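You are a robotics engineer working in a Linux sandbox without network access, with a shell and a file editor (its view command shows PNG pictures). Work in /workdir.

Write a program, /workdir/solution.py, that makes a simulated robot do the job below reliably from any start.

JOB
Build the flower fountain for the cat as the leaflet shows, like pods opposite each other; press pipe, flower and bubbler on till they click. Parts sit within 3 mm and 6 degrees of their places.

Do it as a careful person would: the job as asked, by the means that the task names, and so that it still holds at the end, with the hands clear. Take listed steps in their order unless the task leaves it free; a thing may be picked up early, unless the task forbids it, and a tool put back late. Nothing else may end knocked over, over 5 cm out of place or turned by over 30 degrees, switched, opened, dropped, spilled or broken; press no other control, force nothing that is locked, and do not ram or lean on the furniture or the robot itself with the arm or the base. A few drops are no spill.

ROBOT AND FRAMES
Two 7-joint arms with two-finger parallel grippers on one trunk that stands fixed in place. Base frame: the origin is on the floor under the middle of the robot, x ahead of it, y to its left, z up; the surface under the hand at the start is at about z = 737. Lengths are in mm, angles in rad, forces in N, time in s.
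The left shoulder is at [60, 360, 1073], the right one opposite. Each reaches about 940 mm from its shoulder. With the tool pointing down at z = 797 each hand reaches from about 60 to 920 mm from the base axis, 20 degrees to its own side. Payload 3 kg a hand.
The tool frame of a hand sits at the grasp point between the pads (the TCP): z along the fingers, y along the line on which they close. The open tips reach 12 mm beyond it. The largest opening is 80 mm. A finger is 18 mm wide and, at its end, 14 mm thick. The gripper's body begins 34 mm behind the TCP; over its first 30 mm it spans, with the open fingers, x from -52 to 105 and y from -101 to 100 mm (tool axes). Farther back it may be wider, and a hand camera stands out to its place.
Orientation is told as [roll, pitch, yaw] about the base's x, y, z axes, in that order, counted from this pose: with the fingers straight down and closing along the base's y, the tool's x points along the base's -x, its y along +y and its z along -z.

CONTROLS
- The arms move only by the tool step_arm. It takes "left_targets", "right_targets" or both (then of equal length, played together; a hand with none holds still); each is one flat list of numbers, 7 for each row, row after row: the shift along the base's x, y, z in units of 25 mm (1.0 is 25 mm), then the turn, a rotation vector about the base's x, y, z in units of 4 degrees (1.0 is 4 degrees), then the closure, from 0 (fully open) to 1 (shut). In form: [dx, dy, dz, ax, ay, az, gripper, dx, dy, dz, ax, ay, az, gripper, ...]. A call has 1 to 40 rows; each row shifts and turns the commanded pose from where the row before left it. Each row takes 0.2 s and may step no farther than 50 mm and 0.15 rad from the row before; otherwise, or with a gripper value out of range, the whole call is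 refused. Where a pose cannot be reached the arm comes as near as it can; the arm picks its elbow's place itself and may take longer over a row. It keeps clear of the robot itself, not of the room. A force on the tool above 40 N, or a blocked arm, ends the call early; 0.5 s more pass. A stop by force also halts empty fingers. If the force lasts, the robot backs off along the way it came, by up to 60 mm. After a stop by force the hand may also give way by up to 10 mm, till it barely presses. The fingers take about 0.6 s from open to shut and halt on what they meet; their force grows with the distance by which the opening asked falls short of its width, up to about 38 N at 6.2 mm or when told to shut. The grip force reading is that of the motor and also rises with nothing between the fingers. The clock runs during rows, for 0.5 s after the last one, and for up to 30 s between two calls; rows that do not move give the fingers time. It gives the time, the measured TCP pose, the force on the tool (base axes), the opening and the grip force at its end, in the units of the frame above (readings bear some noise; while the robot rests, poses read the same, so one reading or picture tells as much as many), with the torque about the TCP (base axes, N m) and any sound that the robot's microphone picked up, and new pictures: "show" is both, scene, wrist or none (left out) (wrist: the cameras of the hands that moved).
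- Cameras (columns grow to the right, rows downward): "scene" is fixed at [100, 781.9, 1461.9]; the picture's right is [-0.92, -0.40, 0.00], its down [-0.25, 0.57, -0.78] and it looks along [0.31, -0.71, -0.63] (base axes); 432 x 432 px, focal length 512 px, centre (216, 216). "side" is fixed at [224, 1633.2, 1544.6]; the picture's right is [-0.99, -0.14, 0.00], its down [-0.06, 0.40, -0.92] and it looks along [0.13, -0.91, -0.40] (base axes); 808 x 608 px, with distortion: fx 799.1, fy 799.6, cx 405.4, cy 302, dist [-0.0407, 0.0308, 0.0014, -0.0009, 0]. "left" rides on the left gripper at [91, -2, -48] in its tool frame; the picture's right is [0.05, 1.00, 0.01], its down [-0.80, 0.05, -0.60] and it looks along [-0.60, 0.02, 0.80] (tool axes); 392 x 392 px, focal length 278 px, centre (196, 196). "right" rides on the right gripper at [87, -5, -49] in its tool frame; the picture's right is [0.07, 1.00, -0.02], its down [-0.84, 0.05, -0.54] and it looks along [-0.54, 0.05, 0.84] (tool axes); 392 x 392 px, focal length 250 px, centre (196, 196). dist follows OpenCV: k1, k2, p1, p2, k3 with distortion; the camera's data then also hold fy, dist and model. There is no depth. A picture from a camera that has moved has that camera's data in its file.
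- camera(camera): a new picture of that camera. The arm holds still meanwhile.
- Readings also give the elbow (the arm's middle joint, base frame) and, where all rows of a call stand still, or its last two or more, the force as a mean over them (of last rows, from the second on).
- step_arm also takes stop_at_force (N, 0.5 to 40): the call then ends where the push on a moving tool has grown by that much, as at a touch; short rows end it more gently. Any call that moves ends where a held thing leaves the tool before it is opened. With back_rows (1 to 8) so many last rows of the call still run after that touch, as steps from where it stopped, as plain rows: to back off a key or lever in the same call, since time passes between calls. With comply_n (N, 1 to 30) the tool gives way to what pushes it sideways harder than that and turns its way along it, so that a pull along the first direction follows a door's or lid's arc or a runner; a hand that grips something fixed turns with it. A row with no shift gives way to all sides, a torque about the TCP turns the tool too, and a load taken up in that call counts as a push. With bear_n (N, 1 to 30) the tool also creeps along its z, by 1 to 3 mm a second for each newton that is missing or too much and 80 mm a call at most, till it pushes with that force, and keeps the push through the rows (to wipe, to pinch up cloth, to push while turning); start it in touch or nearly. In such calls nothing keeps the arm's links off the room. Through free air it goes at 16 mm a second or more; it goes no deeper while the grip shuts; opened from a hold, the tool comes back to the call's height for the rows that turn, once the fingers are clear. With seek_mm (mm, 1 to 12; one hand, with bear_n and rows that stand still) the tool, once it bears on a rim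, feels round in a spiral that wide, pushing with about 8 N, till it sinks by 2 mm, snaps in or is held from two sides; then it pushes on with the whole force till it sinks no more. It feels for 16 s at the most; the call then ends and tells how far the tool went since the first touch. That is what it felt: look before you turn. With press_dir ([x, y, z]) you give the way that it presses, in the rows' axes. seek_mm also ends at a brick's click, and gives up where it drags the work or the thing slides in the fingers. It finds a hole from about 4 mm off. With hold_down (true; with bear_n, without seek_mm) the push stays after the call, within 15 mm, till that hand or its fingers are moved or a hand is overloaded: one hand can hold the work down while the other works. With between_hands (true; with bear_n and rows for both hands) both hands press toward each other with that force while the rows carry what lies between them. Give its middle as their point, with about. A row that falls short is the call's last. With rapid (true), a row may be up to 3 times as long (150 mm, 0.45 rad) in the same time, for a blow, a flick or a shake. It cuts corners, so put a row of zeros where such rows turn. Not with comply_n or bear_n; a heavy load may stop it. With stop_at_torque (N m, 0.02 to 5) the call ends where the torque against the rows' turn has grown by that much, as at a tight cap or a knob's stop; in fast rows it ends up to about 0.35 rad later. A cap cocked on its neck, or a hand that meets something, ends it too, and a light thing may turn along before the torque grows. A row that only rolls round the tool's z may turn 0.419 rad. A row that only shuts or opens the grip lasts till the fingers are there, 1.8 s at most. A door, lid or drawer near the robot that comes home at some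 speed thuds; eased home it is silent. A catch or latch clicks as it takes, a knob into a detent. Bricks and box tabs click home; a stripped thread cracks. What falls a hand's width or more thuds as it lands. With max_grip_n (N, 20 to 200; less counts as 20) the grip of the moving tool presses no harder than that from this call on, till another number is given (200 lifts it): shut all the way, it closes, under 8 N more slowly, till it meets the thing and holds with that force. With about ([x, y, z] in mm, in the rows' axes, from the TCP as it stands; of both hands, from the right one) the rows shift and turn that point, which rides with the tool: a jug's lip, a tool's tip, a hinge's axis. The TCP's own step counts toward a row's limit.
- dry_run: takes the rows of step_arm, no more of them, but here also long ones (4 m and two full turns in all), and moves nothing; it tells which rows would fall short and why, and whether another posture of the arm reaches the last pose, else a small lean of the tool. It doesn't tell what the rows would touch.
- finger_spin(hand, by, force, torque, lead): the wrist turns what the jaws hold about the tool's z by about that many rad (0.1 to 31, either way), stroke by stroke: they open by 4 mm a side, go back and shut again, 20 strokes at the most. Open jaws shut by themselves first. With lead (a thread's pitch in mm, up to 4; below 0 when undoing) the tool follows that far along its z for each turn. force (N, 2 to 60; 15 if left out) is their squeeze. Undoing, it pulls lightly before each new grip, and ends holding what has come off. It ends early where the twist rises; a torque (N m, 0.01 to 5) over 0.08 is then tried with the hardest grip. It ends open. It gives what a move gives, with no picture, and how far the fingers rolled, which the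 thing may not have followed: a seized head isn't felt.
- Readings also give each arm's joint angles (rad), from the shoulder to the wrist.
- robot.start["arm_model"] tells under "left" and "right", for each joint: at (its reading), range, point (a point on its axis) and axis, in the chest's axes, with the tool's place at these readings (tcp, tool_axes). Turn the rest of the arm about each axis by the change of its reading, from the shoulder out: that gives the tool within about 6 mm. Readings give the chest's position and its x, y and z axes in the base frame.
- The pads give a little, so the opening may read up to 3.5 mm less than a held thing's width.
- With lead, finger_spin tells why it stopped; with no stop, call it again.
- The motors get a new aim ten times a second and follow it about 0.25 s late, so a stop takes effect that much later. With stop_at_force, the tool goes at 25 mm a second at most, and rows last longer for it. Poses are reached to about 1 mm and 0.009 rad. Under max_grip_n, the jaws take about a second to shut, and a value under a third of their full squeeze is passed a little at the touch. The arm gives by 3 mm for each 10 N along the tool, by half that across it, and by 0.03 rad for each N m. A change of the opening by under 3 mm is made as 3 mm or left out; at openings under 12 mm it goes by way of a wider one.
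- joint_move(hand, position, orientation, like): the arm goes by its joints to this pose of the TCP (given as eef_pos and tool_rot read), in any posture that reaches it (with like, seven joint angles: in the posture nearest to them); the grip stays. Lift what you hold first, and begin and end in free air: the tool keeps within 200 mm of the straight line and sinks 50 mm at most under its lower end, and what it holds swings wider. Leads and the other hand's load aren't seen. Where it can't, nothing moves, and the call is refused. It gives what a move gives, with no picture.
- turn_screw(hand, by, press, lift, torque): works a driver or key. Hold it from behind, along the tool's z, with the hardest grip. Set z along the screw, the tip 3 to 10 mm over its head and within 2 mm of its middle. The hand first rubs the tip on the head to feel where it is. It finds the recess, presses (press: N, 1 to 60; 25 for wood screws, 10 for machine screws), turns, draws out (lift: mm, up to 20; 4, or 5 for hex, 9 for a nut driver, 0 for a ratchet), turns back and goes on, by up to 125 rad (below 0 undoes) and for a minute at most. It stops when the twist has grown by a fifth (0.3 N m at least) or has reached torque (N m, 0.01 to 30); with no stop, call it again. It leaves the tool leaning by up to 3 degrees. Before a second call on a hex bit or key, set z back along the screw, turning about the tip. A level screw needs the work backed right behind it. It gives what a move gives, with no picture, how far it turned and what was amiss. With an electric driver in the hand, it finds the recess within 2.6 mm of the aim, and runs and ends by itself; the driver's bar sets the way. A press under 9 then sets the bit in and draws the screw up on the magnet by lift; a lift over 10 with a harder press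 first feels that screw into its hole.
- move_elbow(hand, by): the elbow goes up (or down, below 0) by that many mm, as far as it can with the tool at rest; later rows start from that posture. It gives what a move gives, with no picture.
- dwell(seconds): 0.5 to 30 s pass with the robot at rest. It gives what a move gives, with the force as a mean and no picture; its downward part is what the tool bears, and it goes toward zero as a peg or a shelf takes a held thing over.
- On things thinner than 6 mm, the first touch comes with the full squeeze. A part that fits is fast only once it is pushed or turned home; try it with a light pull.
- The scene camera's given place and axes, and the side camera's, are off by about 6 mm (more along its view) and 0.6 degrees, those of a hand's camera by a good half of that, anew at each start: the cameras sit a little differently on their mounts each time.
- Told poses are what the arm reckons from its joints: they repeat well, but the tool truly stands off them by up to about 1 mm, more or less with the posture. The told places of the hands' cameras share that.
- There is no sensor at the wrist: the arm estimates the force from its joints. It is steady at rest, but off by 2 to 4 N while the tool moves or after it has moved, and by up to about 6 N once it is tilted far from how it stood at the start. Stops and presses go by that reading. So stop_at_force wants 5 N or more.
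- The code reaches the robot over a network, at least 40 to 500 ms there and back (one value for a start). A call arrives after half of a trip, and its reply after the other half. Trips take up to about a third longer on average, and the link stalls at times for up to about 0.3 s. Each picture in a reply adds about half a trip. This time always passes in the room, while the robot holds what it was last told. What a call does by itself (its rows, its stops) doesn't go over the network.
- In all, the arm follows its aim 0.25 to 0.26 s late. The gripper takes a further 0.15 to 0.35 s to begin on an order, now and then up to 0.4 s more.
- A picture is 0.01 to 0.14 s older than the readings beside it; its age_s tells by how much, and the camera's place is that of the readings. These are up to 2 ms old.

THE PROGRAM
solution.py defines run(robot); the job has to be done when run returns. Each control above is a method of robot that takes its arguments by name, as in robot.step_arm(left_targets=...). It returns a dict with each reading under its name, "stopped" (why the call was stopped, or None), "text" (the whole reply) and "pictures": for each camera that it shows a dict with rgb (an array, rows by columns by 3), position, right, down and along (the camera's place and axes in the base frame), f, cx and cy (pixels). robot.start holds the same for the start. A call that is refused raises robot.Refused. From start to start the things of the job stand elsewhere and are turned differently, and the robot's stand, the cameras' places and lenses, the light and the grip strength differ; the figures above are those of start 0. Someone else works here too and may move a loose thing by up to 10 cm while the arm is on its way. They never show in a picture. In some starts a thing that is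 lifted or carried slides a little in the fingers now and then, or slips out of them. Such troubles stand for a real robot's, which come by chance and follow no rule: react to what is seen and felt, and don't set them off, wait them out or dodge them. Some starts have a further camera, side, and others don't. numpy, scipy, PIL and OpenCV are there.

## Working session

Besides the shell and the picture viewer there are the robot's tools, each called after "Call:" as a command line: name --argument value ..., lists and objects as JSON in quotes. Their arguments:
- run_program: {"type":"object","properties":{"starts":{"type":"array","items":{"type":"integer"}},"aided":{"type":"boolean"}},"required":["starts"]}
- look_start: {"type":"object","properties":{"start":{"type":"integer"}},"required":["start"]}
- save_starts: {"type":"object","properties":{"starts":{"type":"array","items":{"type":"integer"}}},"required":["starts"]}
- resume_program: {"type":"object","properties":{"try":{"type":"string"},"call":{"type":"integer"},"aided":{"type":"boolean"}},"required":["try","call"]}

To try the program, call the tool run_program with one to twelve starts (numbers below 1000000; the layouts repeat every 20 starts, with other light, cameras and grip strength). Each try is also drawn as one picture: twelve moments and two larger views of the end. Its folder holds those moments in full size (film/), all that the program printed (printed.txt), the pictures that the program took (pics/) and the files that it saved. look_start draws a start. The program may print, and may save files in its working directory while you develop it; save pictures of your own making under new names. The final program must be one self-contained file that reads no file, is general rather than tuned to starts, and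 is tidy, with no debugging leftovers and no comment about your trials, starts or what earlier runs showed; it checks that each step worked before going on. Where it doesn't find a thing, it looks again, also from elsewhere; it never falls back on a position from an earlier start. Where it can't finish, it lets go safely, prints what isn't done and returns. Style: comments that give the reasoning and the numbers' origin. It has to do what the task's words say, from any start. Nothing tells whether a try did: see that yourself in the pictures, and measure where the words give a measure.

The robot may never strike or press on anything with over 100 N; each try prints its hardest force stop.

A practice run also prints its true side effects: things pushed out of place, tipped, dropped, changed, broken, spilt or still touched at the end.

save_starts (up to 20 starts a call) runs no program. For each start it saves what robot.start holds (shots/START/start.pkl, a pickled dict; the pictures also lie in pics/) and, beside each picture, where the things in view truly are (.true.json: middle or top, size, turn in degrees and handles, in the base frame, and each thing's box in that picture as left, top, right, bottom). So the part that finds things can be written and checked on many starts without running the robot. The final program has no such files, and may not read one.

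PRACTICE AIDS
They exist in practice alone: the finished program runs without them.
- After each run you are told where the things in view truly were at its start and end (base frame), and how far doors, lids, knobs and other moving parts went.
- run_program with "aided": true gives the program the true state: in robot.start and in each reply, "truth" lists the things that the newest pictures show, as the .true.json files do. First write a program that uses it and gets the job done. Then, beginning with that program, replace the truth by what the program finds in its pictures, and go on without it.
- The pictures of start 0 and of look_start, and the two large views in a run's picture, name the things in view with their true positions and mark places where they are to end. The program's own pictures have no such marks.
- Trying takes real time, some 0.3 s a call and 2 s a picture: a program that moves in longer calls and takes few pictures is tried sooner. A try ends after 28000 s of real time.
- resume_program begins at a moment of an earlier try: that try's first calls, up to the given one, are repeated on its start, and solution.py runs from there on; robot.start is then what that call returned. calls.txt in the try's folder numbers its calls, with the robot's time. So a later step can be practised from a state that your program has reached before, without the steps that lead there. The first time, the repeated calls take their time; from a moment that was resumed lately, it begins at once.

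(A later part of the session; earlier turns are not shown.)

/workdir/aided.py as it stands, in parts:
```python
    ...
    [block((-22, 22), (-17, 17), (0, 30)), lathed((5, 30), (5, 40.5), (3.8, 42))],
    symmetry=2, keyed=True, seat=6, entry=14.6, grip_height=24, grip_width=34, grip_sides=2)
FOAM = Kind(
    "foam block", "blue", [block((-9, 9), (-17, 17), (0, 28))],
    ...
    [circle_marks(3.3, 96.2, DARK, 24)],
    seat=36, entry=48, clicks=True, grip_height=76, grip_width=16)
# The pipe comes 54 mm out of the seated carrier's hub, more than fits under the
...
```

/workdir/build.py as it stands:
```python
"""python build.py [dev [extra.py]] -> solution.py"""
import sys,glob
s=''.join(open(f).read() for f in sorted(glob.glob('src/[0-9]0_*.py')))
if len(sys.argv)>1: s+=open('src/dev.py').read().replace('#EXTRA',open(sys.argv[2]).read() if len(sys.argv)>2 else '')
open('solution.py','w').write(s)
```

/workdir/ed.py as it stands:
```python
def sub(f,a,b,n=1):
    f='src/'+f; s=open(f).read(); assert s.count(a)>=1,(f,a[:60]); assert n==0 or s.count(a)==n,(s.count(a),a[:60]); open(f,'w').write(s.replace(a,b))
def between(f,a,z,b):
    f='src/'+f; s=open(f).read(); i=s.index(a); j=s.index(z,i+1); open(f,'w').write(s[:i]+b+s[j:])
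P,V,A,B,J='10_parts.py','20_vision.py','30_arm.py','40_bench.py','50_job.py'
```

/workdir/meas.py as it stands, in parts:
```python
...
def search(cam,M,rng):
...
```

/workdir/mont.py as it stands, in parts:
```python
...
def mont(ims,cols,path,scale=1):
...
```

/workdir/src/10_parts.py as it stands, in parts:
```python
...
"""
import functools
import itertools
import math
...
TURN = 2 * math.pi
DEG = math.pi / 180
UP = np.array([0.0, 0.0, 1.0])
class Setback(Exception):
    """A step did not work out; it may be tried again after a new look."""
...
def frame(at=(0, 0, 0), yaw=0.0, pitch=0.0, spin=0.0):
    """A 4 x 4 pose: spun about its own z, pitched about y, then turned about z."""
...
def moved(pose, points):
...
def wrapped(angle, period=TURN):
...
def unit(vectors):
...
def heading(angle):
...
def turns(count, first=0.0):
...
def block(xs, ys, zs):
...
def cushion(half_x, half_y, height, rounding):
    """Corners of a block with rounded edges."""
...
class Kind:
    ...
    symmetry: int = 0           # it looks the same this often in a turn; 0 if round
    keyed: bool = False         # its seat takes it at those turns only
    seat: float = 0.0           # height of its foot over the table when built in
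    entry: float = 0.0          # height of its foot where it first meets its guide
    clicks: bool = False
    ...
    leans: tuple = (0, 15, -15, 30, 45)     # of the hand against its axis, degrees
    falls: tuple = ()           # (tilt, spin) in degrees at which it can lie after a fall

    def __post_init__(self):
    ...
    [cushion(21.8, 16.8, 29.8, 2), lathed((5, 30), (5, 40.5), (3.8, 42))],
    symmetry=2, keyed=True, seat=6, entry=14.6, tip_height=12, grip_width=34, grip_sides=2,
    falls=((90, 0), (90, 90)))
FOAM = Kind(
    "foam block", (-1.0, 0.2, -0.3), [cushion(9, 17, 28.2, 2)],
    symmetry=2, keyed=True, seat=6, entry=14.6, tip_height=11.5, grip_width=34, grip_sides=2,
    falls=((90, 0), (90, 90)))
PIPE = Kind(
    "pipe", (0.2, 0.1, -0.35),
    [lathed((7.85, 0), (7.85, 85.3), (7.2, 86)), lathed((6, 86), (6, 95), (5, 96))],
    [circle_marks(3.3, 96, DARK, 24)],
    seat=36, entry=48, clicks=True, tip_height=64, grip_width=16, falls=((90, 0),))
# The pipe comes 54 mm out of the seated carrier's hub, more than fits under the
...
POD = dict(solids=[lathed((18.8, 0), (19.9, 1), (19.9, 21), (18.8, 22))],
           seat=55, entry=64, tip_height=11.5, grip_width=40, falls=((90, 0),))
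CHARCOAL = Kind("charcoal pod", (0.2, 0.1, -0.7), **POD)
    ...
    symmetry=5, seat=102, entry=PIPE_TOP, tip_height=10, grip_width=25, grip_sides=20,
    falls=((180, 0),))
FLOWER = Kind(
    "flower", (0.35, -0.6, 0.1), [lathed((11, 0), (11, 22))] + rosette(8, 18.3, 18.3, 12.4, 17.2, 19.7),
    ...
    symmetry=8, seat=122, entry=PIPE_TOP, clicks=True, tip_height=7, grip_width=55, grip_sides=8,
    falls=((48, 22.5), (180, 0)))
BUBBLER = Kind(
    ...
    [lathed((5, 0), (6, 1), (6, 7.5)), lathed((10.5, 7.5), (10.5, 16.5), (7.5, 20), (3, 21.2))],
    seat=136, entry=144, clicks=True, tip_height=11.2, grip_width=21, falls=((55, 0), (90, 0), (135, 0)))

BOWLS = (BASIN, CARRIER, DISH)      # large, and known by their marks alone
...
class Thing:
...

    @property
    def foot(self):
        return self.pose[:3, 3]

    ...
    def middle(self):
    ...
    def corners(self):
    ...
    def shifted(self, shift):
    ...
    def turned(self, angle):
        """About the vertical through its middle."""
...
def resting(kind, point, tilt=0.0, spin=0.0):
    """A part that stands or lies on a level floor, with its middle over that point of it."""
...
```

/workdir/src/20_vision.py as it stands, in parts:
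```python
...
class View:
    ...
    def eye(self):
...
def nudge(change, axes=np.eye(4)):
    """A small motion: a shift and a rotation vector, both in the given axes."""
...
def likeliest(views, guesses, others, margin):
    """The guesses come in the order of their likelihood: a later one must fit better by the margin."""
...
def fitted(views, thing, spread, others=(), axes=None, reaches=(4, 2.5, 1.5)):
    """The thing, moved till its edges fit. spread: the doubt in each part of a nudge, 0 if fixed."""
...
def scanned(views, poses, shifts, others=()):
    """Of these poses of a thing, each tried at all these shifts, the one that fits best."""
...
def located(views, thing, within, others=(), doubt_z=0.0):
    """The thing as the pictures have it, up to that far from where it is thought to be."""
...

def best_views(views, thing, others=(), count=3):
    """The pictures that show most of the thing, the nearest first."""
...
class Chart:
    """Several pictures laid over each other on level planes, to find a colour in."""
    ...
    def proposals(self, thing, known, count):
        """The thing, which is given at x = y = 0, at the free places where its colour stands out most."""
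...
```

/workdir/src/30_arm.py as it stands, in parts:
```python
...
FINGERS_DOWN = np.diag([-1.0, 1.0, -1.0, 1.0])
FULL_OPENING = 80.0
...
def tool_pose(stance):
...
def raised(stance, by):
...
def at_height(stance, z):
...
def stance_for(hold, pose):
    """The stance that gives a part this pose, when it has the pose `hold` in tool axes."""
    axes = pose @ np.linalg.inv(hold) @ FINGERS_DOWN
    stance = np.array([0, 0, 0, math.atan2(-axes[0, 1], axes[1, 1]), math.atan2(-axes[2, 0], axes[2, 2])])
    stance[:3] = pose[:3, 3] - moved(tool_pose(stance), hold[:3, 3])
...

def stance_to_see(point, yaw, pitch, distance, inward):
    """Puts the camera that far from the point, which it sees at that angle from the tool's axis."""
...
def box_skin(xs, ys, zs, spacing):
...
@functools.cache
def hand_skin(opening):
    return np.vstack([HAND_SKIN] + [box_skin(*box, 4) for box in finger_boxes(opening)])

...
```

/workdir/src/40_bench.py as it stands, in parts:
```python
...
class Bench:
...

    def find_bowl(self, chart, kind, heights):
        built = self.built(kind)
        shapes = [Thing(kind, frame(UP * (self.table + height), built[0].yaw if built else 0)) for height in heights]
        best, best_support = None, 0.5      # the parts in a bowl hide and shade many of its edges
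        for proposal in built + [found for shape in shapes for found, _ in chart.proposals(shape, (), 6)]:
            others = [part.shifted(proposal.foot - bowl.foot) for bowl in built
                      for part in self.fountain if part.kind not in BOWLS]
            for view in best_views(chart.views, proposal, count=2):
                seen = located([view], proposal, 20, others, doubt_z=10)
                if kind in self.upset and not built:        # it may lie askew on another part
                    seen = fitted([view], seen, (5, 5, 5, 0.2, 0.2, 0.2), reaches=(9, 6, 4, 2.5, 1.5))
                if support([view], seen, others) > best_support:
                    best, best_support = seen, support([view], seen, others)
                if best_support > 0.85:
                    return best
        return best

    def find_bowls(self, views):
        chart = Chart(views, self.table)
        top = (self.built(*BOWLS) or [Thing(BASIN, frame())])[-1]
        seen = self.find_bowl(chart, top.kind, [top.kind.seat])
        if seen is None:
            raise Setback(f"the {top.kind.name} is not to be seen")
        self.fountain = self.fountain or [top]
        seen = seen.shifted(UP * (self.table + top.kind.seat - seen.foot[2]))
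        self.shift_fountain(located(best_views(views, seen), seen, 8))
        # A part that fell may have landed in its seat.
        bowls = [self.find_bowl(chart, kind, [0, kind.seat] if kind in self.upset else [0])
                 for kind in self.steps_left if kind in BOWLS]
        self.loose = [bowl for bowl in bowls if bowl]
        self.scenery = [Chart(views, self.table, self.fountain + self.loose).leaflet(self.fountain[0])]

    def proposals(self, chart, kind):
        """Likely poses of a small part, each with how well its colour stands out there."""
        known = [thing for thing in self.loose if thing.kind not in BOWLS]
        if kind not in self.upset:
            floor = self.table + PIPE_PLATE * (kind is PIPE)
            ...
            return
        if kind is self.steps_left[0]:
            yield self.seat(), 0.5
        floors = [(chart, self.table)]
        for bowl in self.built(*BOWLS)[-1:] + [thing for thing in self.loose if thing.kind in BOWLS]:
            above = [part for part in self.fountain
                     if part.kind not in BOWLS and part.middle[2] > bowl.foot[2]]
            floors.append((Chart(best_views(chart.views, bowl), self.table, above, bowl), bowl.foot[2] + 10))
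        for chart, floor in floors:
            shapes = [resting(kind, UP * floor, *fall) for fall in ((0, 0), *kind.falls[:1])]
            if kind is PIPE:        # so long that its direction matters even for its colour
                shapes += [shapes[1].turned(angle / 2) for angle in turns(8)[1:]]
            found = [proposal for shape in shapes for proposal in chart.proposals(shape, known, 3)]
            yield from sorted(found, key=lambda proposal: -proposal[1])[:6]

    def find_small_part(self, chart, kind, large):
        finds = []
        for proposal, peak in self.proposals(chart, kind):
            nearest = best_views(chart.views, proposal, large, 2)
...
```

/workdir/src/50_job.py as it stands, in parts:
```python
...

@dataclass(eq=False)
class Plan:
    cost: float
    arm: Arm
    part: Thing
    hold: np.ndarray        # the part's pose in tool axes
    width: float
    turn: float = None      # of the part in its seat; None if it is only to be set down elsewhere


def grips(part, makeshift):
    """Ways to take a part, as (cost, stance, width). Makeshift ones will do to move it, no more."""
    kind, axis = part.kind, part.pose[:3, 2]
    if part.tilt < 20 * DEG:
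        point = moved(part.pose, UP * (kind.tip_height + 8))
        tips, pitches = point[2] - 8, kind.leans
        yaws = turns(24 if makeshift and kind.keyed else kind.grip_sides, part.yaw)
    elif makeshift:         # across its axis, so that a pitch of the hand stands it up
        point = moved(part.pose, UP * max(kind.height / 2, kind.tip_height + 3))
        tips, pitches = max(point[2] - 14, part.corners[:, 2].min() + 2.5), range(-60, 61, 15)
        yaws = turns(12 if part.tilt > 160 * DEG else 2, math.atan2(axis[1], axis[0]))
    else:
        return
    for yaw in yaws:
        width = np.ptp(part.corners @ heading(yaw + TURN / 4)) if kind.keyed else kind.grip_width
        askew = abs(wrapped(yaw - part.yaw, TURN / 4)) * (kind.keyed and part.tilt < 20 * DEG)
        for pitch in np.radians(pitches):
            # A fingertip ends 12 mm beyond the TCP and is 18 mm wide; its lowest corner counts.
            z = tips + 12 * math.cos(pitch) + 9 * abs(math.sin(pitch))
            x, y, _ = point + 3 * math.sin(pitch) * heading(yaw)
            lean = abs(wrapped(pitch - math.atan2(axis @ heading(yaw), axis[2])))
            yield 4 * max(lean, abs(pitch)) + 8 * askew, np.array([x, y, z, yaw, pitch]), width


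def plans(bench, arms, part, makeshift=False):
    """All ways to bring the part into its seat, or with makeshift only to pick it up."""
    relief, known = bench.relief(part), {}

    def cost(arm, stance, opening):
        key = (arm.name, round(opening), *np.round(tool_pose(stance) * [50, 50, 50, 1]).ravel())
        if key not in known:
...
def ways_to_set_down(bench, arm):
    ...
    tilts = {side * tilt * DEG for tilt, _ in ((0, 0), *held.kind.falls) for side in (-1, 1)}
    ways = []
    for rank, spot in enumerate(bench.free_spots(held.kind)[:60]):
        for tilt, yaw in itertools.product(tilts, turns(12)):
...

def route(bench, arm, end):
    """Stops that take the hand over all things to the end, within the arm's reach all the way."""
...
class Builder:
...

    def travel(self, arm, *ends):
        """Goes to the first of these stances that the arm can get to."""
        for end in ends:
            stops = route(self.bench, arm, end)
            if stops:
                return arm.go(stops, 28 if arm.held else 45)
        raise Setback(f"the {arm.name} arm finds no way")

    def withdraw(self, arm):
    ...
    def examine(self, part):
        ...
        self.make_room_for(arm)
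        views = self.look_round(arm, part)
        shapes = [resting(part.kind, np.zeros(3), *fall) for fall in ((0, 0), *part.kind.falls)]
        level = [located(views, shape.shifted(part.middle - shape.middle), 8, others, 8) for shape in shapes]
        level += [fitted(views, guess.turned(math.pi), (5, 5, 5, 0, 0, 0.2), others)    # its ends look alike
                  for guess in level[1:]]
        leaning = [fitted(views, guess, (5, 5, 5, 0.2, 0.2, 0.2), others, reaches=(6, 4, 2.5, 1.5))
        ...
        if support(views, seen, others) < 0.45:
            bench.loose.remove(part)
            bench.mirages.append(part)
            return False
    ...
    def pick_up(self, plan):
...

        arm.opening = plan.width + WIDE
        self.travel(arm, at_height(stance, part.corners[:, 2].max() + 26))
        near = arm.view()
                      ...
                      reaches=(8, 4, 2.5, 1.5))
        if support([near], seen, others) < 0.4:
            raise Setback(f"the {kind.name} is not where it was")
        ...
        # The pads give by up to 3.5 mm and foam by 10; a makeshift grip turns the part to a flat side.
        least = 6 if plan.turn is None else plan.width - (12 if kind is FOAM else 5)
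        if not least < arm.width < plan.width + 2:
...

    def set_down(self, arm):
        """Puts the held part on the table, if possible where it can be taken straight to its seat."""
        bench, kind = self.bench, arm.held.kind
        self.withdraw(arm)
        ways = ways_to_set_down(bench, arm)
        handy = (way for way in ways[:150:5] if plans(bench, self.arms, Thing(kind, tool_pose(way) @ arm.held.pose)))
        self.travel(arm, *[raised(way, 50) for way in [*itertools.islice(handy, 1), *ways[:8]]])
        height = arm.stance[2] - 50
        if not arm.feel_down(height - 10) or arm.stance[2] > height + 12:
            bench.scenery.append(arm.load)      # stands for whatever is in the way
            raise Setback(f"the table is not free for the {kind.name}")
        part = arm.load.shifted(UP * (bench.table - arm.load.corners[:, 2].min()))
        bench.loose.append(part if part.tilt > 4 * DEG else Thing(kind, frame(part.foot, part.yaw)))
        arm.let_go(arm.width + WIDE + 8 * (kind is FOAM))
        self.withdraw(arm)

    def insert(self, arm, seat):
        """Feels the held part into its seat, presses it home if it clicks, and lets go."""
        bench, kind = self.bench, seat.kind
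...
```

View /workdir/v/m.png

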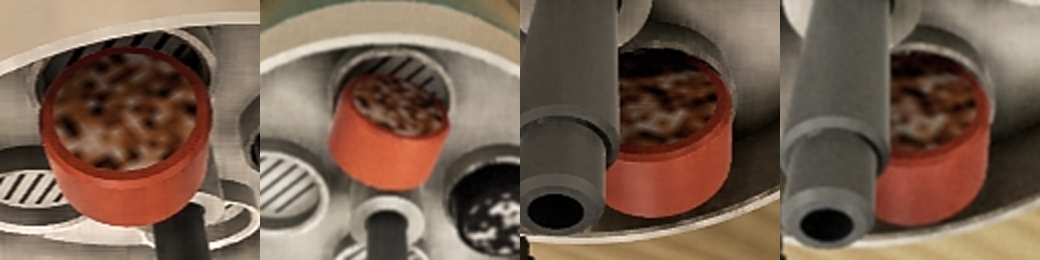

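```bash
cd /workdir && cp -r src src_018 && cat > e.py <<'E'
from ed import *
sub(P,'''    keyed: bool = False         # its seat takes it at those turns only
''','''    keyed: bool = False         # its seat takes it at those turns only
    reversible: bool = False    # it is the same upside down
''')
sub(P,"    falls: tuple = ()           # (tilt, spin) in degrees at which it can lie after a fall\n","    fallen: float = 90.0        # its tilt when it lies on its side, degrees\n")
sub(P,'''grip_width=34, grip_sides=2,
    falls=((90, 0), (90, 90)))
FOAM''','''grip_width=34, grip_sides=2)
FOAM''')
sub(P,'''    "foam block", (-1.0, 0.2, -0.3), [cushion(9, 17, 28.2, 2)],
''','''    "foam block", (-1.0, 0.2, -0.3), [cushion(9, 17, 28.2, 2)], reversible=True,
''')
sub(P,''',
    falls=((90, 0), (90, 90)))''',")")
sub(P,"grip_width=16, falls=((90, 0),))","grip_width=16)")
sub(P,"grip_width=40, falls=((90, 0),))","grip_width=40, reversible=True)")
sub(P,''',
    falls=((180, 0),))''',")")
sub(P,"falls=((48, 22.5), (180, 0)))","fallen=48)")
sub(P,", falls=((55, 0), (90, 0), (135, 0)))",")")

sub(V,'''    @property
    def pose(self):
        return self.told @''','''    def halved(self):
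        """The picture at half its size, for a rough search."""
        half = copy.copy(self)
        half.rgb, half.hues = cv2.pyrDown(self.rgb), cv2.pyrDown(self.hues)
        half.focal, half.centre, half.size = self.focal / 2, self.centre / 2, self.size // 2
        return half

    @property
    def pose(self):
        return self.told @''')
sub(P,"import functools\n","import copy\nimport functools\n")
sub(V,'''def best_views(''','''def tumbled(views, thing, others):
    """The thing as the pictures have it, whichever way it stands, leans or lies."""
    kind, rough = thing.kind, [view.halved() for view in views]
    tilts = np.linspace(0, 180, 2 * math.ceil(math.hypot(kind.radius, kind.height / 2) / 8) + 1)
    spins = np.degrees(turns(4 if kind.keyed else 2)) / kind.symmetry if kind.symmetry else [0]
    lies = [(tilt, spin) for tilt in tilts[1:] for spin in spins if tilt <= 90 or not kind.reversible]
    shapes = [resting(kind, np.zeros(3), *lie) for lie in [(0, 0)] + ([] if kind in BOWLS else lies)]
    guesses = [located(rough, shape.shifted(thing.middle - shape.middle), 12, others, 12) for shape in shapes]
    free = (5, 5, 5, 0.3, 0.3, 0.3)
    leaning = [fitted(views, fitted(rough, guess, free, others), free, others) for guess in [thing] + guesses]
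    upright = fitted(views, guesses[0], (5, 5, 5, 0, 0, 0.2), others)
    seen = likeliest(views, [upright, likeliest(views, leaning, others, 0)], others, 0.07)
    if kind.reversible and seen.tilt > 90 * DEG:
        seen.pose = seen.pose @ frame(UP * kind.height, pitch=math.pi)
    return seen


def best_views(''')

between(B,"    def find_bowl(self","    def find_bowls",'''    def find_bowl(self, chart, kind, heights):
        built = self.built(kind)
        shapes = [Thing(kind, frame(UP * (self.table + z), built[0].yaw if built else 0)) for z in heights]
        best, best_support = None, 0.5      # the parts in a bowl hide and shade many of its edges
        for proposal in built + [found for shape in shapes for found, _ in chart.proposals(shape, (), 6)]:
            others = [part.shifted(proposal.foot - bowl.foot) for bowl in built
                      for part in self.fountain if part.kind not in BOWLS]
            for view in best_views(chart.views, proposal, count=2):
                seen = located([view], proposal, 20, others, doubt_z=10)
                if kind in self.upset and not built:        # it may lie askew on a small part
                    seen = fitted([view], seen, (5, 5, 5, 0.2, 0.2, 0.2), reaches=(9, 6, 4, 2.5, 1.5))
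                if support([view], seen, others) > best_support:
                    best, best_support = seen, support([view], seen, others)
                if best_support > 0.85:
                    return best
        if kind in self.upset and not built:
            views = best_views(chart.views, resting(kind, np.append(self.upset[kind][:2], self.table)), count=2)
            seen = self.leaning_bowl(views, kind)
            if support(views, seen, self.fountain) > best_support:
                return seen
        return best

    def leaning_bowl(self, views, kind):
        """The bowl, taken to have fallen with its underside on the fountain's rim."""
        top, rough, guesses = self.built(*BOWLS)[-1], [view.halved() for view in views], []
        for way, tilt in itertools.product(turns(30), np.radians(range(10, 61, 7))):
            slope = frame(top.foot + UP * top.kind.height + top.kind.radius * heading(way), way, tilt)
            slides = block(np.arange(-60, 86, 3), (-6, -3, 0, 3, 6), (0,)) @ slope[:3, :3].T
            guesses.append(scanned(rough, [Thing(kind, slope)], slides))
        guesses.sort(key=lambda guess: -support(rough, guess))
        free = (5, 5, 5, 0.2, 0.2, 0.2)
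        seen = likeliest(rough, [fitted(rough, guess, free) for guess in guesses[:8]], (), 0)
        poses = [Thing(kind, seen.pose @ frame(yaw=a)) for a in np.arange(0, TURN / kind.symmetry, 0.03)]
        return fitted(views, scanned(views, poses, np.zeros((1, 3))), free, self.fountain)

''')
between(B,'''        if kind is self.steps_left[0]:
            yield self.seat(), 0.5''',"    def find_small_part(self",'''        floors = [(chart, self.table)]
        for bowl in self.built(*BOWLS)[-1:] + [thing for thing in self.loose if thing.kind in BOWLS]:
            above = [part for part in self.fountain
                     if part.kind not in BOWLS and part.middle[2] > bowl.foot[2]]
            floors.append((Chart(best_views(chart.views, bowl), self.table, above, bowl), bowl.foot[2] + 10))
        if kind is self.steps_left[0]:
            yield from floors[1][0].proposals(resting(kind, UP * (self.table + kind.seat)), known, 1)
        for chart, floor in floors:
            shapes = [resting(kind, UP * floor, tilt) for tilt in (0, kind.fallen)]
            if kind is PIPE:        # so long that its direction matters even for its colour
                shapes += [shapes[1].turned(angle / 2) for angle in turns(8)[1:]]
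            found = [proposal for shape in shapes for proposal in chart.proposals(shape, known, 3)]
            yield from sorted(found, key=lambda proposal: -proposal[1])[:6]

''')
between(J,"        views = self.look_round(arm, part)\n        shapes","            bench.loose.remove(part)\n            bench.mirages",'''        views = self.look_round(arm, part)
        seen = tumbled(views, part, others)
        if support(views, seen, others) < 0.5 or any(
                other.kind is part.kind and math.dist(other.middle, seen.middle) < 12 for other in others):
''')

between(J,"@dataclass(eq=False)\nclass Plan","def route(",'''@dataclass(eq=False)
class Plan:
    cost: float
    arm: Arm
    part: Thing
    hold: np.ndarray        # the part's pose in tool axes, as the fingers come round it
    opening: float
    turn: float = None      # of the part in its seat; None if it is only to be set down elsewhere


def squared(kind, hold):
    """The hold once the pads have centred the part and turned two of its sides flat to them, and that turn."""
    sides = np.eye(3) if kind.keyed else np.array([[1, 1, 0], [0, 0, 1]])
    swing = np.cross(hold[:3, :3] @ unit(max(sides * hold[1, :3], key=np.linalg.norm)), [0, 1, 0])
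    angle = math.asin(np.linalg.norm(swing))
    part = Thing(kind, nudge([0, 0, 0, *angle * unit(swing)]) @ hold)
    return part.shifted([0, -part.middle[1], 0]).pose, angle


def slope_of(part, yaw):
    """The pitch at which a hand with that yaw is in line with the part."""
    return math.atan2(part.pose[:3, 2] @ heading(yaw), part.pose[2, 2])


def tip_reach(lean):
    """From the TCP to the farthest corner of a fingertip, which ends 12 mm beyond it and is 18 mm wide."""
    return 12 * math.cos(lean) + 9 * abs(math.sin(lean))


def grips(part, sides, higher=0.0):
    """Ways to take a part that leave its seat free for it, as (cost, stance, opening)."""
    kind = part.kind
    for side in turns(sides):
        across = part.pose[:3, :3] @ heading(side + TURN / 4)
        yaw = math.atan2(across[1], across[0]) - TURN / 4
        for lean in np.radians(kind.leans):
            point = 3 * math.sin(lean) * heading(side) + UP * (kind.tip_height + higher + tip_reach(lean))
            stance = np.array([*moved(part.pose, point), yaw, slope_of(part, yaw) + lean])
            yield 4 * abs(lean), stance, kind.grip_width + WIDE


def makeshift_grips(part):
    """Ways to take a part that will do to move it, also where it lies askew or in a tight place."""
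    kind = part.kind
    if kind in BOWLS:       # by the hub's top, over the cups
        yield from grips(part, 24, 5)
        return
    yield from grips(part, kind.grip_sides)
    point = moved(part.pose, UP * max(kind.height / 2, kind.tip_height))
    for yaw in turns(24, math.atan2(part.pose[1, 2], part.pose[0, 2]) if part.tilt > 0.1 else part.yaw):
        opening = 2 * abs((part.corners - point) @ heading(yaw + TURN / 4)).max() + NARROW
        for pitch, depth, aside in itertools.product(np.radians((-20, 0, 20, 35, 48)), (14, 7, 2), (0, -8, 8)):
            tips = max(point[2] - depth, part.corners[:, 2].min() + 2.5)
            x, y, _ = point + (aside + 3 * math.sin(pitch)) * heading(yaw)
            # Over the table the hand can pitch from -20 to 50 degrees; the rest of a tilt stays.
            stays = max(0, abs(wrapped(pitch - slope_of(part, yaw) - 15 * DEG)) - 35 * DEG)
            cost = 10 * stays + 2 * abs(pitch) + (14 - depth + abs(aside)) / 2
            yield cost, np.array([x, y, tips + tip_reach(pitch), yaw, pitch]), opening


def plans(bench, arms, part, makeshift=False):
    """All ways to bring the part into its seat, or with makeshift only to pick it up."""
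    kind, relief, known = part.kind, bench.relief(part), {}

    def cost(arm, stance, *openings):
        key = (arm.name, *openings, *np.round(tool_pose(stance) * [50, 50, 50, 1]).ravel())
        if key not in known:
            known[key] = max(arm.strain(stance), arm.strain(at_height(stance, bench.table + 190)))
            if known[key] < math.inf:
                known[key] += relief.crowding(moved(tool_pose(stance), hand_skin(*map(round, openings))))
        return known[key]

    seats = [] if makeshift else [(turn, bench.seat(turn).pose) for turn in bench.seat_turns()]
    found = []
    for grip_cost, pick, opening in makeshift_grips(part) if makeshift else grips(part, kind.grip_sides):
        hold = np.linalg.inv(tool_pose(pick)) @ part.pose
        held, askew = squared(kind, hold)
        if opening > FULL_OPENING or askew > (46 if makeshift else 10) * DEG:
            continue
        for arm in arms:
            twist = arm.polar(pick)[3]
            pick_cost = grip_cost + 10 * askew + cost(arm, pick, opening, opening - WIDE) + 0.05 * abs(twist)
            if makeshift:
                found.append(Plan(pick_cost, arm, part, hold, opening))
            for turn, pose in seats if pick_cost < math.inf else ():
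                place = stance_for(held, pose)
                place_cost = cost(arm, place, kind.grip_width + NARROW) + 0.1 * abs(arm.polar(place)[3] - twist)
                found.append(Plan(pick_cost + place_cost, arm, part, hold, opening, turn))
    return [plan for plan in found if plan.cost < math.inf]


def ways_to_set_down(bench, arm):
    """Stances that put the held part on the table, the best first, each with how the part will then be.

    A part that is let go well short of its tipping angle falls onto its foot.
    """
    held, kind, relief = arm.held, arm.held.kind, bench.relief()
    skin, axes = hand_skin(round(arm.width) + WIDE), (FINGERS_DOWN @ held.pose)[:3, :3]
    sole = kind.corners[kind.corners[:, 2] < 1.5] @ unit(np.cross(axes[1], UP))
    steady = 0.7 * math.atan2(sole.max(), kind.height / 2)
    tilts = [*np.linspace(-steady, steady, 7), kind.fallen * DEG, -kind.fallen * DEG]
    ways = []
    for tilt, yaw in itertools.product([0] if kind in BOWLS else tilts, turns(12)):
        pitch = wrapped(tilt - math.atan2(axes[0, 2], axes[2, 2])) if abs(axes[1, 2]) < 0.5 else 0
        part = Thing(kind, tool_pose([0, 0, 0, yaw, pitch]) @ held.pose)
        stands = part.tilt < steady + 0.01
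        for rank, spot in enumerate(bench.free_spots(kind)[:60] if abs(pitch) < 75 * DEG else []):
            stance = np.array([*spot - [*part.middle[:2], part.corners[:, 2].min()], yaw, pitch])
            cost = max(arm.strain(stance), arm.strain(raised(stance, 120)))
            if cost < math.inf:
                cost += relief.crowding(moved(tool_pose(stance), skin))
                after = Thing(kind, frame(spot, part.yaw)) if stands else part.shifted(stance[:3])
                ways.append((cost + 0.1 * rank + 5 * part.tilt + 10 * (not stands), stance, after))
    return [way[1:] for way in sorted(ways, key=lambda way: way[0]) if way[0] < math.inf]


''')
sub(J,"    ways = []\n    for tilt, yaw","    spots, ways = bench.free_spots(kind)[:60], []\n    for tilt, yaw")
sub(J,"enumerate(bench.free_spots(kind)[:60] if abs","enumerate(spots if abs")
sub(A,'''def hand_skin(opening):
    return np.vstack([HAND_SKIN] + [box_skin(*box, 4) for box in finger_boxes(opening)])''','''def hand_skin(*openings):
    fingers = [box_skin(*box, 4) for opening in openings for box in finger_boxes(opening)]
    return np.vstack([HAND_SKIN] + fingers)''')
between(A,"    stance = np.array([0, 0, 0, math.atan2(-axes[0, 1]","def stance_to_see",'''    return np.array([*axes[:3, 3], math.atan2(-axes[0, 1], axes[1, 1]), math.atan2(-axes[2, 0], axes[2, 2])])


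''')
sub(J,"        arm.opening = plan.width + WIDE\n","        arm.opening = plan.opening\n")
sub(J,"        if support([near], seen, others) < 0.4:","        if support([near], seen, others) < 0.25:    # bare wood gives up to 0.2")
between(J,"        least = 6 if plan.turn is None","        bench.loose.remove(part)\n        arm.go([raised",'''        least = 6 if plan.turn is None else kind.grip_width - (12 if kind is FOAM else 5)
        most = plan.opening - NARROW + 2 if plan.turn is None else kind.grip_width + 2
        if not least < arm.width < most:
            arm.let_go(plan.opening)
            raise Setback(f"the grip missed the {kind.name}", upset=part)
        hold = plan.hold.copy()
        hold[:3, 3] = moved(np.linalg.inv(arm.pose), part.foot)
        arm.held, arm.held_width = Thing(kind, squared(kind, hold)[0]), arm.width
''')
between(J,"    def set_down(self, arm)","    def insert(",'''    def set_down(self, arm):
        """Puts the held part on the table, if possible where it can be taken straight to its seat."""
        bench, kind = self.bench, arm.held.kind
        self.withdraw(arm)
        ways = ways_to_set_down(bench, arm)
        handy = (way for way in ways[:300:10] if plans(bench, self.arms, way[1]))
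        ways = [*itertools.islice(handy, 1), *ways[:8]]
        stance, part = ways[self.travel(arm, *[raised(stance, 50) for stance, _ in ways])]
        if not arm.feel_down(stance[2] - 20) or arm.stance[2] > stance[2] + 12:
            bench.scenery.append(arm.load)      # stands for whatever is in the way
            raise Setback(f"the table is not free for the {kind.name}")
        arm.let_go(arm.width + WIDE + 8 * (kind is FOAM))
        bench.loose.append(part)
        self.withdraw(arm)
        if kind in bench.upset and not self.examine(part):
            raise Setback(f"the {kind.name} has rolled off", upset=part)

''')
between(J,"    def travel(self, arm, *ends)",'''        raise Setback(f"the {arm.name} arm finds no way")''','''    def travel(self, arm, *ends):
        """Goes to the first of these stances that the arm can get to, and tells which that was."""
        for index, end in enumerate(ends):
            stops = route(self.bench, arm, end)
            if stops:
                arm.go(stops, 28 if arm.held else 45)
                return index
''')
E
python e.py && python build.py dev && cat > t_ex.py <<'E'
"""replay examine triples"""
from vt import *
I=[];done=set()
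for r in [d.split('/')[1] for pre in sys.argv[1:] for d in sorted(glob.glob(f'runs/{pre}*'))]:
    S=[p for p in load(r) if p['tag']=='examine']
    for i in range(0,len(S)-2,3):
        V=[view(p) for p in S[i:i+3]]; b=bench(S[i]); T=[t for v in V for t in v.p['truth']]
        part=min(b.loose,key=lambda t:sum(abs(math.dist(v.eye,t.middle)-190) for v in V)+math.dist(V[1].eye[:2],t.middle[:2])+100*(t.kind is not b.steps_left[0]))
        C=[w for w in T if NAMES.get(w['name']) is part.kind]
        w=min(C,key=lambda w:math.dist(w['centre'],part.middle)) if C else None
        key=(r,part.kind.name,*np.round(part.middle/15))
        if key in done or (w and w['tilt']<3 and math.dist(w['centre'],part.middle)<8): continue
        done.add(key); o=b.things(part); t0=time.time(); s=tumbled(V,part,o)
        print(r[-3:],round(S[i]['t']),'start err %.0f'%(math.dist(w['centre'],part.middle) if w else 999),'%.2f'%support(V,s,o),terr(s,T),'%.0fs'%(time.time()-t0),flush=True)
        I.append(draw(V[1],[s],o,2,240))
mont(I[:20],5,'v/m.png')
E
python t_ex.py 018
```

```text
112 711 start err 7 0.58 pipe err [-0.5 -0.7  0.5] dyaw -0.0 tilt 90/90 20s
112 1258 start err 4 0.90 resin po err [-1.  -0.6  0.4] dyaw 0.0 tilt 90/90 2s
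112 1851 start err 6 0.88 resin po err [-1.  -0.7  0.4] dyaw 0.0 tilt 89/90 2s
113 427 start err 2 0.94 foam blo err [-0.1  0.5 -0.6] dyaw -73.2 tilt 88/90 7s
114 511 start err 26 0.88 foam blo err [-0.3  0.5 -0.3] dyaw 0.5 tilt 38/38 6s
114 573 start err 27 0.77 foam blo err [ 19.5  20.  -22.4] dyaw 15.5 tilt 0/38 6s
114 900 start err 3 0.89 foam blo err [-0.4  0.5 -0.4] dyaw 0.6 tilt 37/38 6s
116 1030 start err 95 0.81 charcoal err [ 11.1  94.8 -11.8] dyaw -0.0 tilt 0/0 2s
116 1102 start err 97 0.78 charcoal err [ 11.2  94.9 -12. ] dyaw 0.0 tilt 0/0 1s
116 1171 start err 102 0.77 charcoal err [ 11.3  95.  -11.7] dyaw -0.0 tilt 0/0 2s
116 1453 start err 94 0.81 charcoal err [ 11.3  94.7 -11.8] dyaw -0.0 tilt 0/0 2s
117 259 start err 1 0.94 foam blo err [0.1 0.4 0.2] dyaw -75.5 tilt 89/90 7s
117 465 start err 1 0.96 foam blo err [ 0.2 -0.1  0.9] dyaw -32.7 tilt 90/90 5s
117 603 start err 1 0.96 foam blo err [ 0.3 -0.7  1.1] dyaw 84.7 tilt 88/90 6s
118 425 start err 1 0.92 foam blo err [-0.6  0.7 -0.5] dyaw 80.5 tilt 89/90 8s
118 567 start err 0 0.94 foam blo err [-0.1  0.3 -0.4] dyaw -85.0 tilt 89/90 8s
118 729 start err 5 0.95 foam blo err [-0.7  0.6 -0.1] dyaw 34.8 tilt 89/90 8s
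119 1066 start err 132 0.27 drinking err [ -40.1 -123.9    7.8] dyaw 7.2 tilt 0/35 1s
119 1410 start err 132 0.27 drinking err [ -39.5 -123.4   11.3] dyaw 0.1 tilt 0/35 1s
120 728 start err 68 0.85 charcoal err [ 42.1 -52.7 -11.9] dyaw 0.0 tilt 0/0 2s
120 1200 start err 96 0.81 charcoal err [ 11.4  94.6 -11.8] dyaw 0.0 tilt 0/0 2s
120 1260 start err 96 0.79 charcoal err [ 11.3  94.4 -12.4] dyaw 0.0 tilt 0/0 2s
```

```bash
cd /workdir && ls && wc -l src/* && cat src/10_parts.py
```

```text
a.py
aided.py
build.py
e.py
ed.py
ins.py
lg.sh
lib0.py
m1.py
m2.py
meas.py
mont.py
mv.py
pics
refine.py
refine2.py
runs
shots
shots.py
solution.py
src
src_016
src_018
start0
sup.py
t_col.py
t_ex.py
t_plan.py
t_vis1.py
t_vis2.py
t_vis3.py
t_vis4.py
t_vis5.py
tools_truth.py
v
vt.py
x_drop.py
   256 src/10_parts.py
   411 src/20_vision.py
   306 src/30_arm.py
   176 src/40_bench.py
   539 src/50_job.py
   197 src/aided_job.py
    61 src/dev.py
  1946 total
"""Builds the cat's flower fountain in the order of its leaflet.

The hand cameras are first calibrated on the basin. Then, part by part: look at
the fountain, look at the part, grip it, check how it sits in the fingers, feel
it into its seat, and look whether it is there. Lengths are in mm, angles in rad.
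"""
import copy
import functools
import itertools
import math
import re
from dataclasses import dataclass, field, replace

import cv2
import numpy as np
from scipy.optimize import least_squares
from scipy.spatial import ConvexHull
from scipy.spatial.transform import Rotation

TURN = 2 * math.pi
DEG = math.pi / 180
UP = np.array([0.0, 0.0, 1.0])


class Setback(Exception):
    """A step did not work out; it may be tried again after a new look."""

    def __init__(self, message, upset=None):
        super().__init__(message)
        self.upset = upset      # a part that may have fallen over, as it was last known


# ---------------------------------------------------------------- geometry

def frame(at=(0, 0, 0), yaw=0.0, pitch=0.0, spin=0.0):
    """A 4 x 4 pose: spun about its own z, pitched about y, then turned about z."""
    pose = np.eye(4)
    pose[:3, :3] = Rotation.from_euler("ZYZ", [yaw, pitch, spin]).as_matrix()
    pose[:3, 3] = at
    return pose


def moved(pose, points):
    return points @ pose[:3, :3].T + pose[:3, 3]


def wrapped(angle, period=TURN):
    return (angle + period / 2) % period - period / 2


def unit(vectors):
    return vectors / np.maximum(np.linalg.norm(vectors, axis=-1, keepdims=True), 1e-9)


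def heading(angle):
    return np.array([math.cos(angle), math.sin(angle), 0.0])


def turns(count, first=0.0):
    return first + np.arange(count) * TURN / count


def lathed(*profile, sides=32):
    """Corners of a convex turned body, from the (radius, height) pairs of its profile."""
    return np.array([r * heading(a) + z * UP for r, z in profile for a in turns(sides)])


def block(xs, ys, zs):
    return np.array([(x, y, z) for x in xs for y in ys for z in zs], float)


def cushion(half_x, half_y, height, rounding):
    """Corners of a block with rounded edges."""
    core = block((-half_x, half_x), (-half_y, half_y), (0, height))
    octant = unit(block((0, 1), (0, 1), (0, 1))[1:])
    return np.vstack([c + np.sign(c - core.mean(0)) * rounding * (octant - 1) for c in core])


def wall(inner, outer, low, high, pieces=24):
    """A round wall, cut into convex pieces."""
    return [np.array([r * heading(a + step) + z * UP for r in (inner, outer)
                      for z in (low, high) for step in (0, TURN / pieces)])
            for a in turns(pieces)]


def rosette(count, middle, length, width, low, high):
    """Leaves or petals: flat ovals round the axis, the first one along x."""
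    oval = lathed((1, low), (1, high), sides=16) * [length / 2, width / 2, 1] + [middle, 0, 0]
    return [moved(frame(yaw=a), oval) for a in turns(count)]


# A mark is a row of: point on a crisp edge, the edge's direction (anticlockwise
# from above), and whether the inner side is the lighter one.
LIGHT, DARK, EITHER = 1, -1, 0


def circle_marks(radius, height, inside, count=48, at=(0, 0, 0)):
    return np.array([[*(radius * heading(a) + height * UP + at), *heading(a + TURN / 4), inside]
                     for a in turns(count)])


def oblong_marks(x0, x1, half_width, height, inside, spacing=3.5):
    corners = block((x0, x1), (-half_width, half_width), (height,))[[0, 2, 3, 1]]
    rows = []
    for start, end in zip(corners, np.roll(corners, -1, axis=0)):
        length = np.linalg.norm(end - start)
        along = (end - start) / length
        for s in np.linspace(3, length - 3, int(length / spacing)):
            rows.append([*(start + s * along), *along, inside])
    return np.array(rows)


# ------------------------------------------------------------------- parts
# Sizes are those of the kit, measured in calibrated close-ups. Each part's
# origin is the middle of its foot, with z up as it sits in the fountain.

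@dataclass(eq=False)
class Kind:
    name: str
    tint: tuple                 # warmth, greenness, and lightness against the table
    solids: list                # convex pieces, as arrays of corners
    marks: list = field(default_factory=list)
    symmetry: int = 0           # it looks the same this often in a turn; 0 if round
    keyed: bool = False         # its seat takes it at those turns only
    reversible: bool = False    # it is the same upside down
    seat: float = 0.0           # height of its foot over the table when built in
    entry: float = 0.0          # height of its foot where it first meets its guide
    clicks: bool = False
    tip_height: float = 0.0     # of the fingertips over its foot: clear of its seat's rim
    grip_width: float = 0.0
    grip_sides: int = 24        # the fingers can close on it at this many turns
    leans: tuple = (0, 15, -15, 30, 45)     # of the hand against its axis, degrees
    fallen: float = 90.0        # its tilt when it lies on its side, degrees

    def __post_init__(self):
        self.marks = np.vstack(self.marks) if self.marks else np.zeros((0, 7))
        self.corners = np.vstack(self.solids)
        self.faces = [np.unique(ConvexHull(s).equations.round(5), axis=0) for s in self.solids]
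        self.radius = np.hypot(*self.corners[:, :2].T).max()
        self.height = self.corners[:, 2].max()


WHITE, WOOD = (0.1, 0.1, 0.25), (0.55, 0.2, 0.0)
FOAM_BAY = 36.8         # from the basin's middle to that of a foam bay
CUPS = [48 * heading(a) for a in turns(4, TURN / 8)]    # in the carrier
PIPE_TOP = 132          # over the table, once the pipe is on the pump
PIPE_PLATE = 8          # thickness of the plate on which the pipe is laid out

BASIN = Kind(
    "basin", (-0.25, 0.4, -0.1),
    wall(80, 86, 0, 52) + [lathed((80, 0), (80, 6)), block((-50.8, 50.8), (-22, 22), (6, 13.6))],
    [circle_marks(85.5, 51.5, EITHER, 80), circle_marks(79.6, 50.7, DARK, 80),
     oblong_marks(-50.8, 50.8, 22, 14.2, LIGHT), oblong_marks(-22.5, 22.5, 17.5, 13, DARK),
     oblong_marks(27.3, 46.3, 17.5, 13, DARK), oblong_marks(-46.3, -27.3, 17.5, 13, DARK)],
    symmetry=2)
PUMP = Kind(
    "pump", (0.1, 0.05, -1.0),
    [cushion(21.8, 16.8, 29.8, 2), lathed((5, 30), (5, 40.5), (3.8, 42))],
    symmetry=2, keyed=True, seat=6, entry=14.6, tip_height=12, grip_width=34, grip_sides=2)
FOAM = Kind(
    "foam block", (-1.0, 0.2, -0.3), [cushion(9, 17, 28.2, 2)], reversible=True,
    symmetry=2, keyed=True, seat=6, entry=14.6, tip_height=11.5, grip_width=34, grip_sides=2)
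PIPE = Kind(
    "pipe", (0.2, 0.1, -0.35),
    [lathed((7.85, 0), (7.85, 85.3), (7.2, 86)), lathed((6, 86), (6, 95), (5, 96))],
    [circle_marks(3.3, 96, DARK, 24)],
    seat=36, entry=48, clicks=True, tip_height=64, grip_width=16)
# The pipe comes 54 mm out of the seated carrier's hub, more than fits under the
# palm, so the hand leans far enough for the pipe to pass on the camera's side.
CARRIER = Kind(
    "filter carrier", WHITE,
    wall(81.6, 85, 7, 34) + [lathed((79, 0), (82, 7), (82, 10)), lathed((15, 10), (15, 33))]
    + [cup + lathed((24, 10), (24, 18)) for cup in CUPS],
    [circle_marks(8.7, 33.3, DARK), circle_marks(15, 33, EITHER),
     circle_marks(85.1, 33.5, LIGHT, 80)]
    + [circle_marks(20.6, 17, DARK, 32, cup) for cup in CUPS]
    + [circle_marks(24, 18.7, LIGHT, 32, cup) for cup in CUPS],
    symmetry=4, seat=45, entry=PIPE_TOP, tip_height=16, grip_width=30, grip_sides=4, leans=(43,))
POD = dict(solids=[lathed((18.8, 0), (19.9, 1), (19.9, 21), (18.8, 22))],
           seat=55, entry=64, tip_height=11.5, grip_width=40, reversible=True)
CHARCOAL = Kind("charcoal pod", (0.2, 0.1, -0.7), **POD)
RESIN = Kind("resin pod", (1.1, -0.05, 0.0), **POD)
DISH = Kind(
    "drinking dish", WHITE,
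    wall(85, 89, 7, 20) + [lathed((80, 0), (85, 7), (85, 10)), lathed((14, 10), (14, 30))],
    [circle_marks(8.6, 30, DARK), circle_marks(85.5, 19.8, DARK, 80),
     circle_marks(89, 20, LIGHT, 80)]
    + [circle_marks(2, 10.1, DARK, 8, 68 * heading(a)) for a in turns(24)],
    symmetry=24, seat=72, entry=PIPE_TOP, tip_height=19, grip_width=28, leans=(0, 15, 30, 40))
COLLAR = Kind(
    "leaf collar", (0.05, 1.3, -0.6), [lathed((12.5, 0), (12.5, 17))] + rosette(5, 18.8, 17, 12.3, 5, 7.4),
    [circle_marks(8.4, 17, DARK), circle_marks(12.5, 17, LIGHT)],
    symmetry=5, seat=102, entry=PIPE_TOP, tip_height=10, grip_width=25, grip_sides=20)
FLOWER = Kind(
    "flower", (0.35, -0.6, 0.1), [lathed((11, 0), (11, 22))] + rosette(8, 18.3, 18.3, 12.4, 17.2, 19.7),
    [circle_marks(6.2, 21, DARK), circle_marks(11, 22, LIGHT)],
    symmetry=8, seat=122, entry=PIPE_TOP, clicks=True, tip_height=7, grip_width=55, grip_sides=8,
    fallen=48)
BUBBLER = Kind(
    "bubbler", (1.25, 0.95, 0.0),
    [lathed((5, 0), (6, 1), (6, 7.5)), lathed((10.5, 7.5), (10.5, 16.5), (7.5, 20), (3, 21.2))],
    seat=136, entry=144, clicks=True, tip_height=11.2, grip_width=21)

BOWLS = (BASIN, CARRIER, DISH)      # large, and known by their marks alone
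# The leaflet's panels 2 to 9.
STEPS = [PUMP, FOAM, FOAM, PIPE, CARRIER, CHARCOAL, RESIN, CHARCOAL, RESIN,
         DISH, COLLAR, FLOWER, BUBBLER]

# The leaflet's stand: a wedge whose front edge lies on the table along y.
LEAFLET = Kind("leaflet", WHITE, [np.array(
    [(x, y, z) for y in (-210, 210) for x, z in ((0, 0), (193, 0), (186, 265))], float)])


@dataclass(eq=False)
class Thing:
    kind: Kind
    pose: np.ndarray

    @property
    def foot(self):
        return self.pose[:3, 3]

    @property
    def middle(self):
        return moved(self.pose, UP * self.kind.height / 2)

    @property
    def yaw(self):
        return math.atan2(self.pose[1, 0], self.pose[0, 0])

    @property
    def tilt(self):
        return math.acos(np.clip(self.pose[2, 2], -1, 1))

    @property
    def corners(self):
        return moved(self.pose, self.kind.corners)

    @property
    def solids(self):
        return [moved(self.pose, solid) for solid in self.kind.solids]

    def shifted(self, shift):
        return Thing(self.kind, frame(shift) @ self.pose)

    def turned(self, angle):
        """About the vertical through its middle."""
        return Thing(self.kind, frame(self.middle, angle) @ frame(-self.middle) @ self.pose)


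def resting(kind, point, tilt=0.0, spin=0.0):
    """A part that stands or lies on a level floor, with its middle over that point of it."""
    thing = Thing(kind, frame(pitch=tilt * DEG, spin=spin * DEG))
    return thing.shifted(point - [*thing.middle[:2], thing.corners[:, 2].min()])
```

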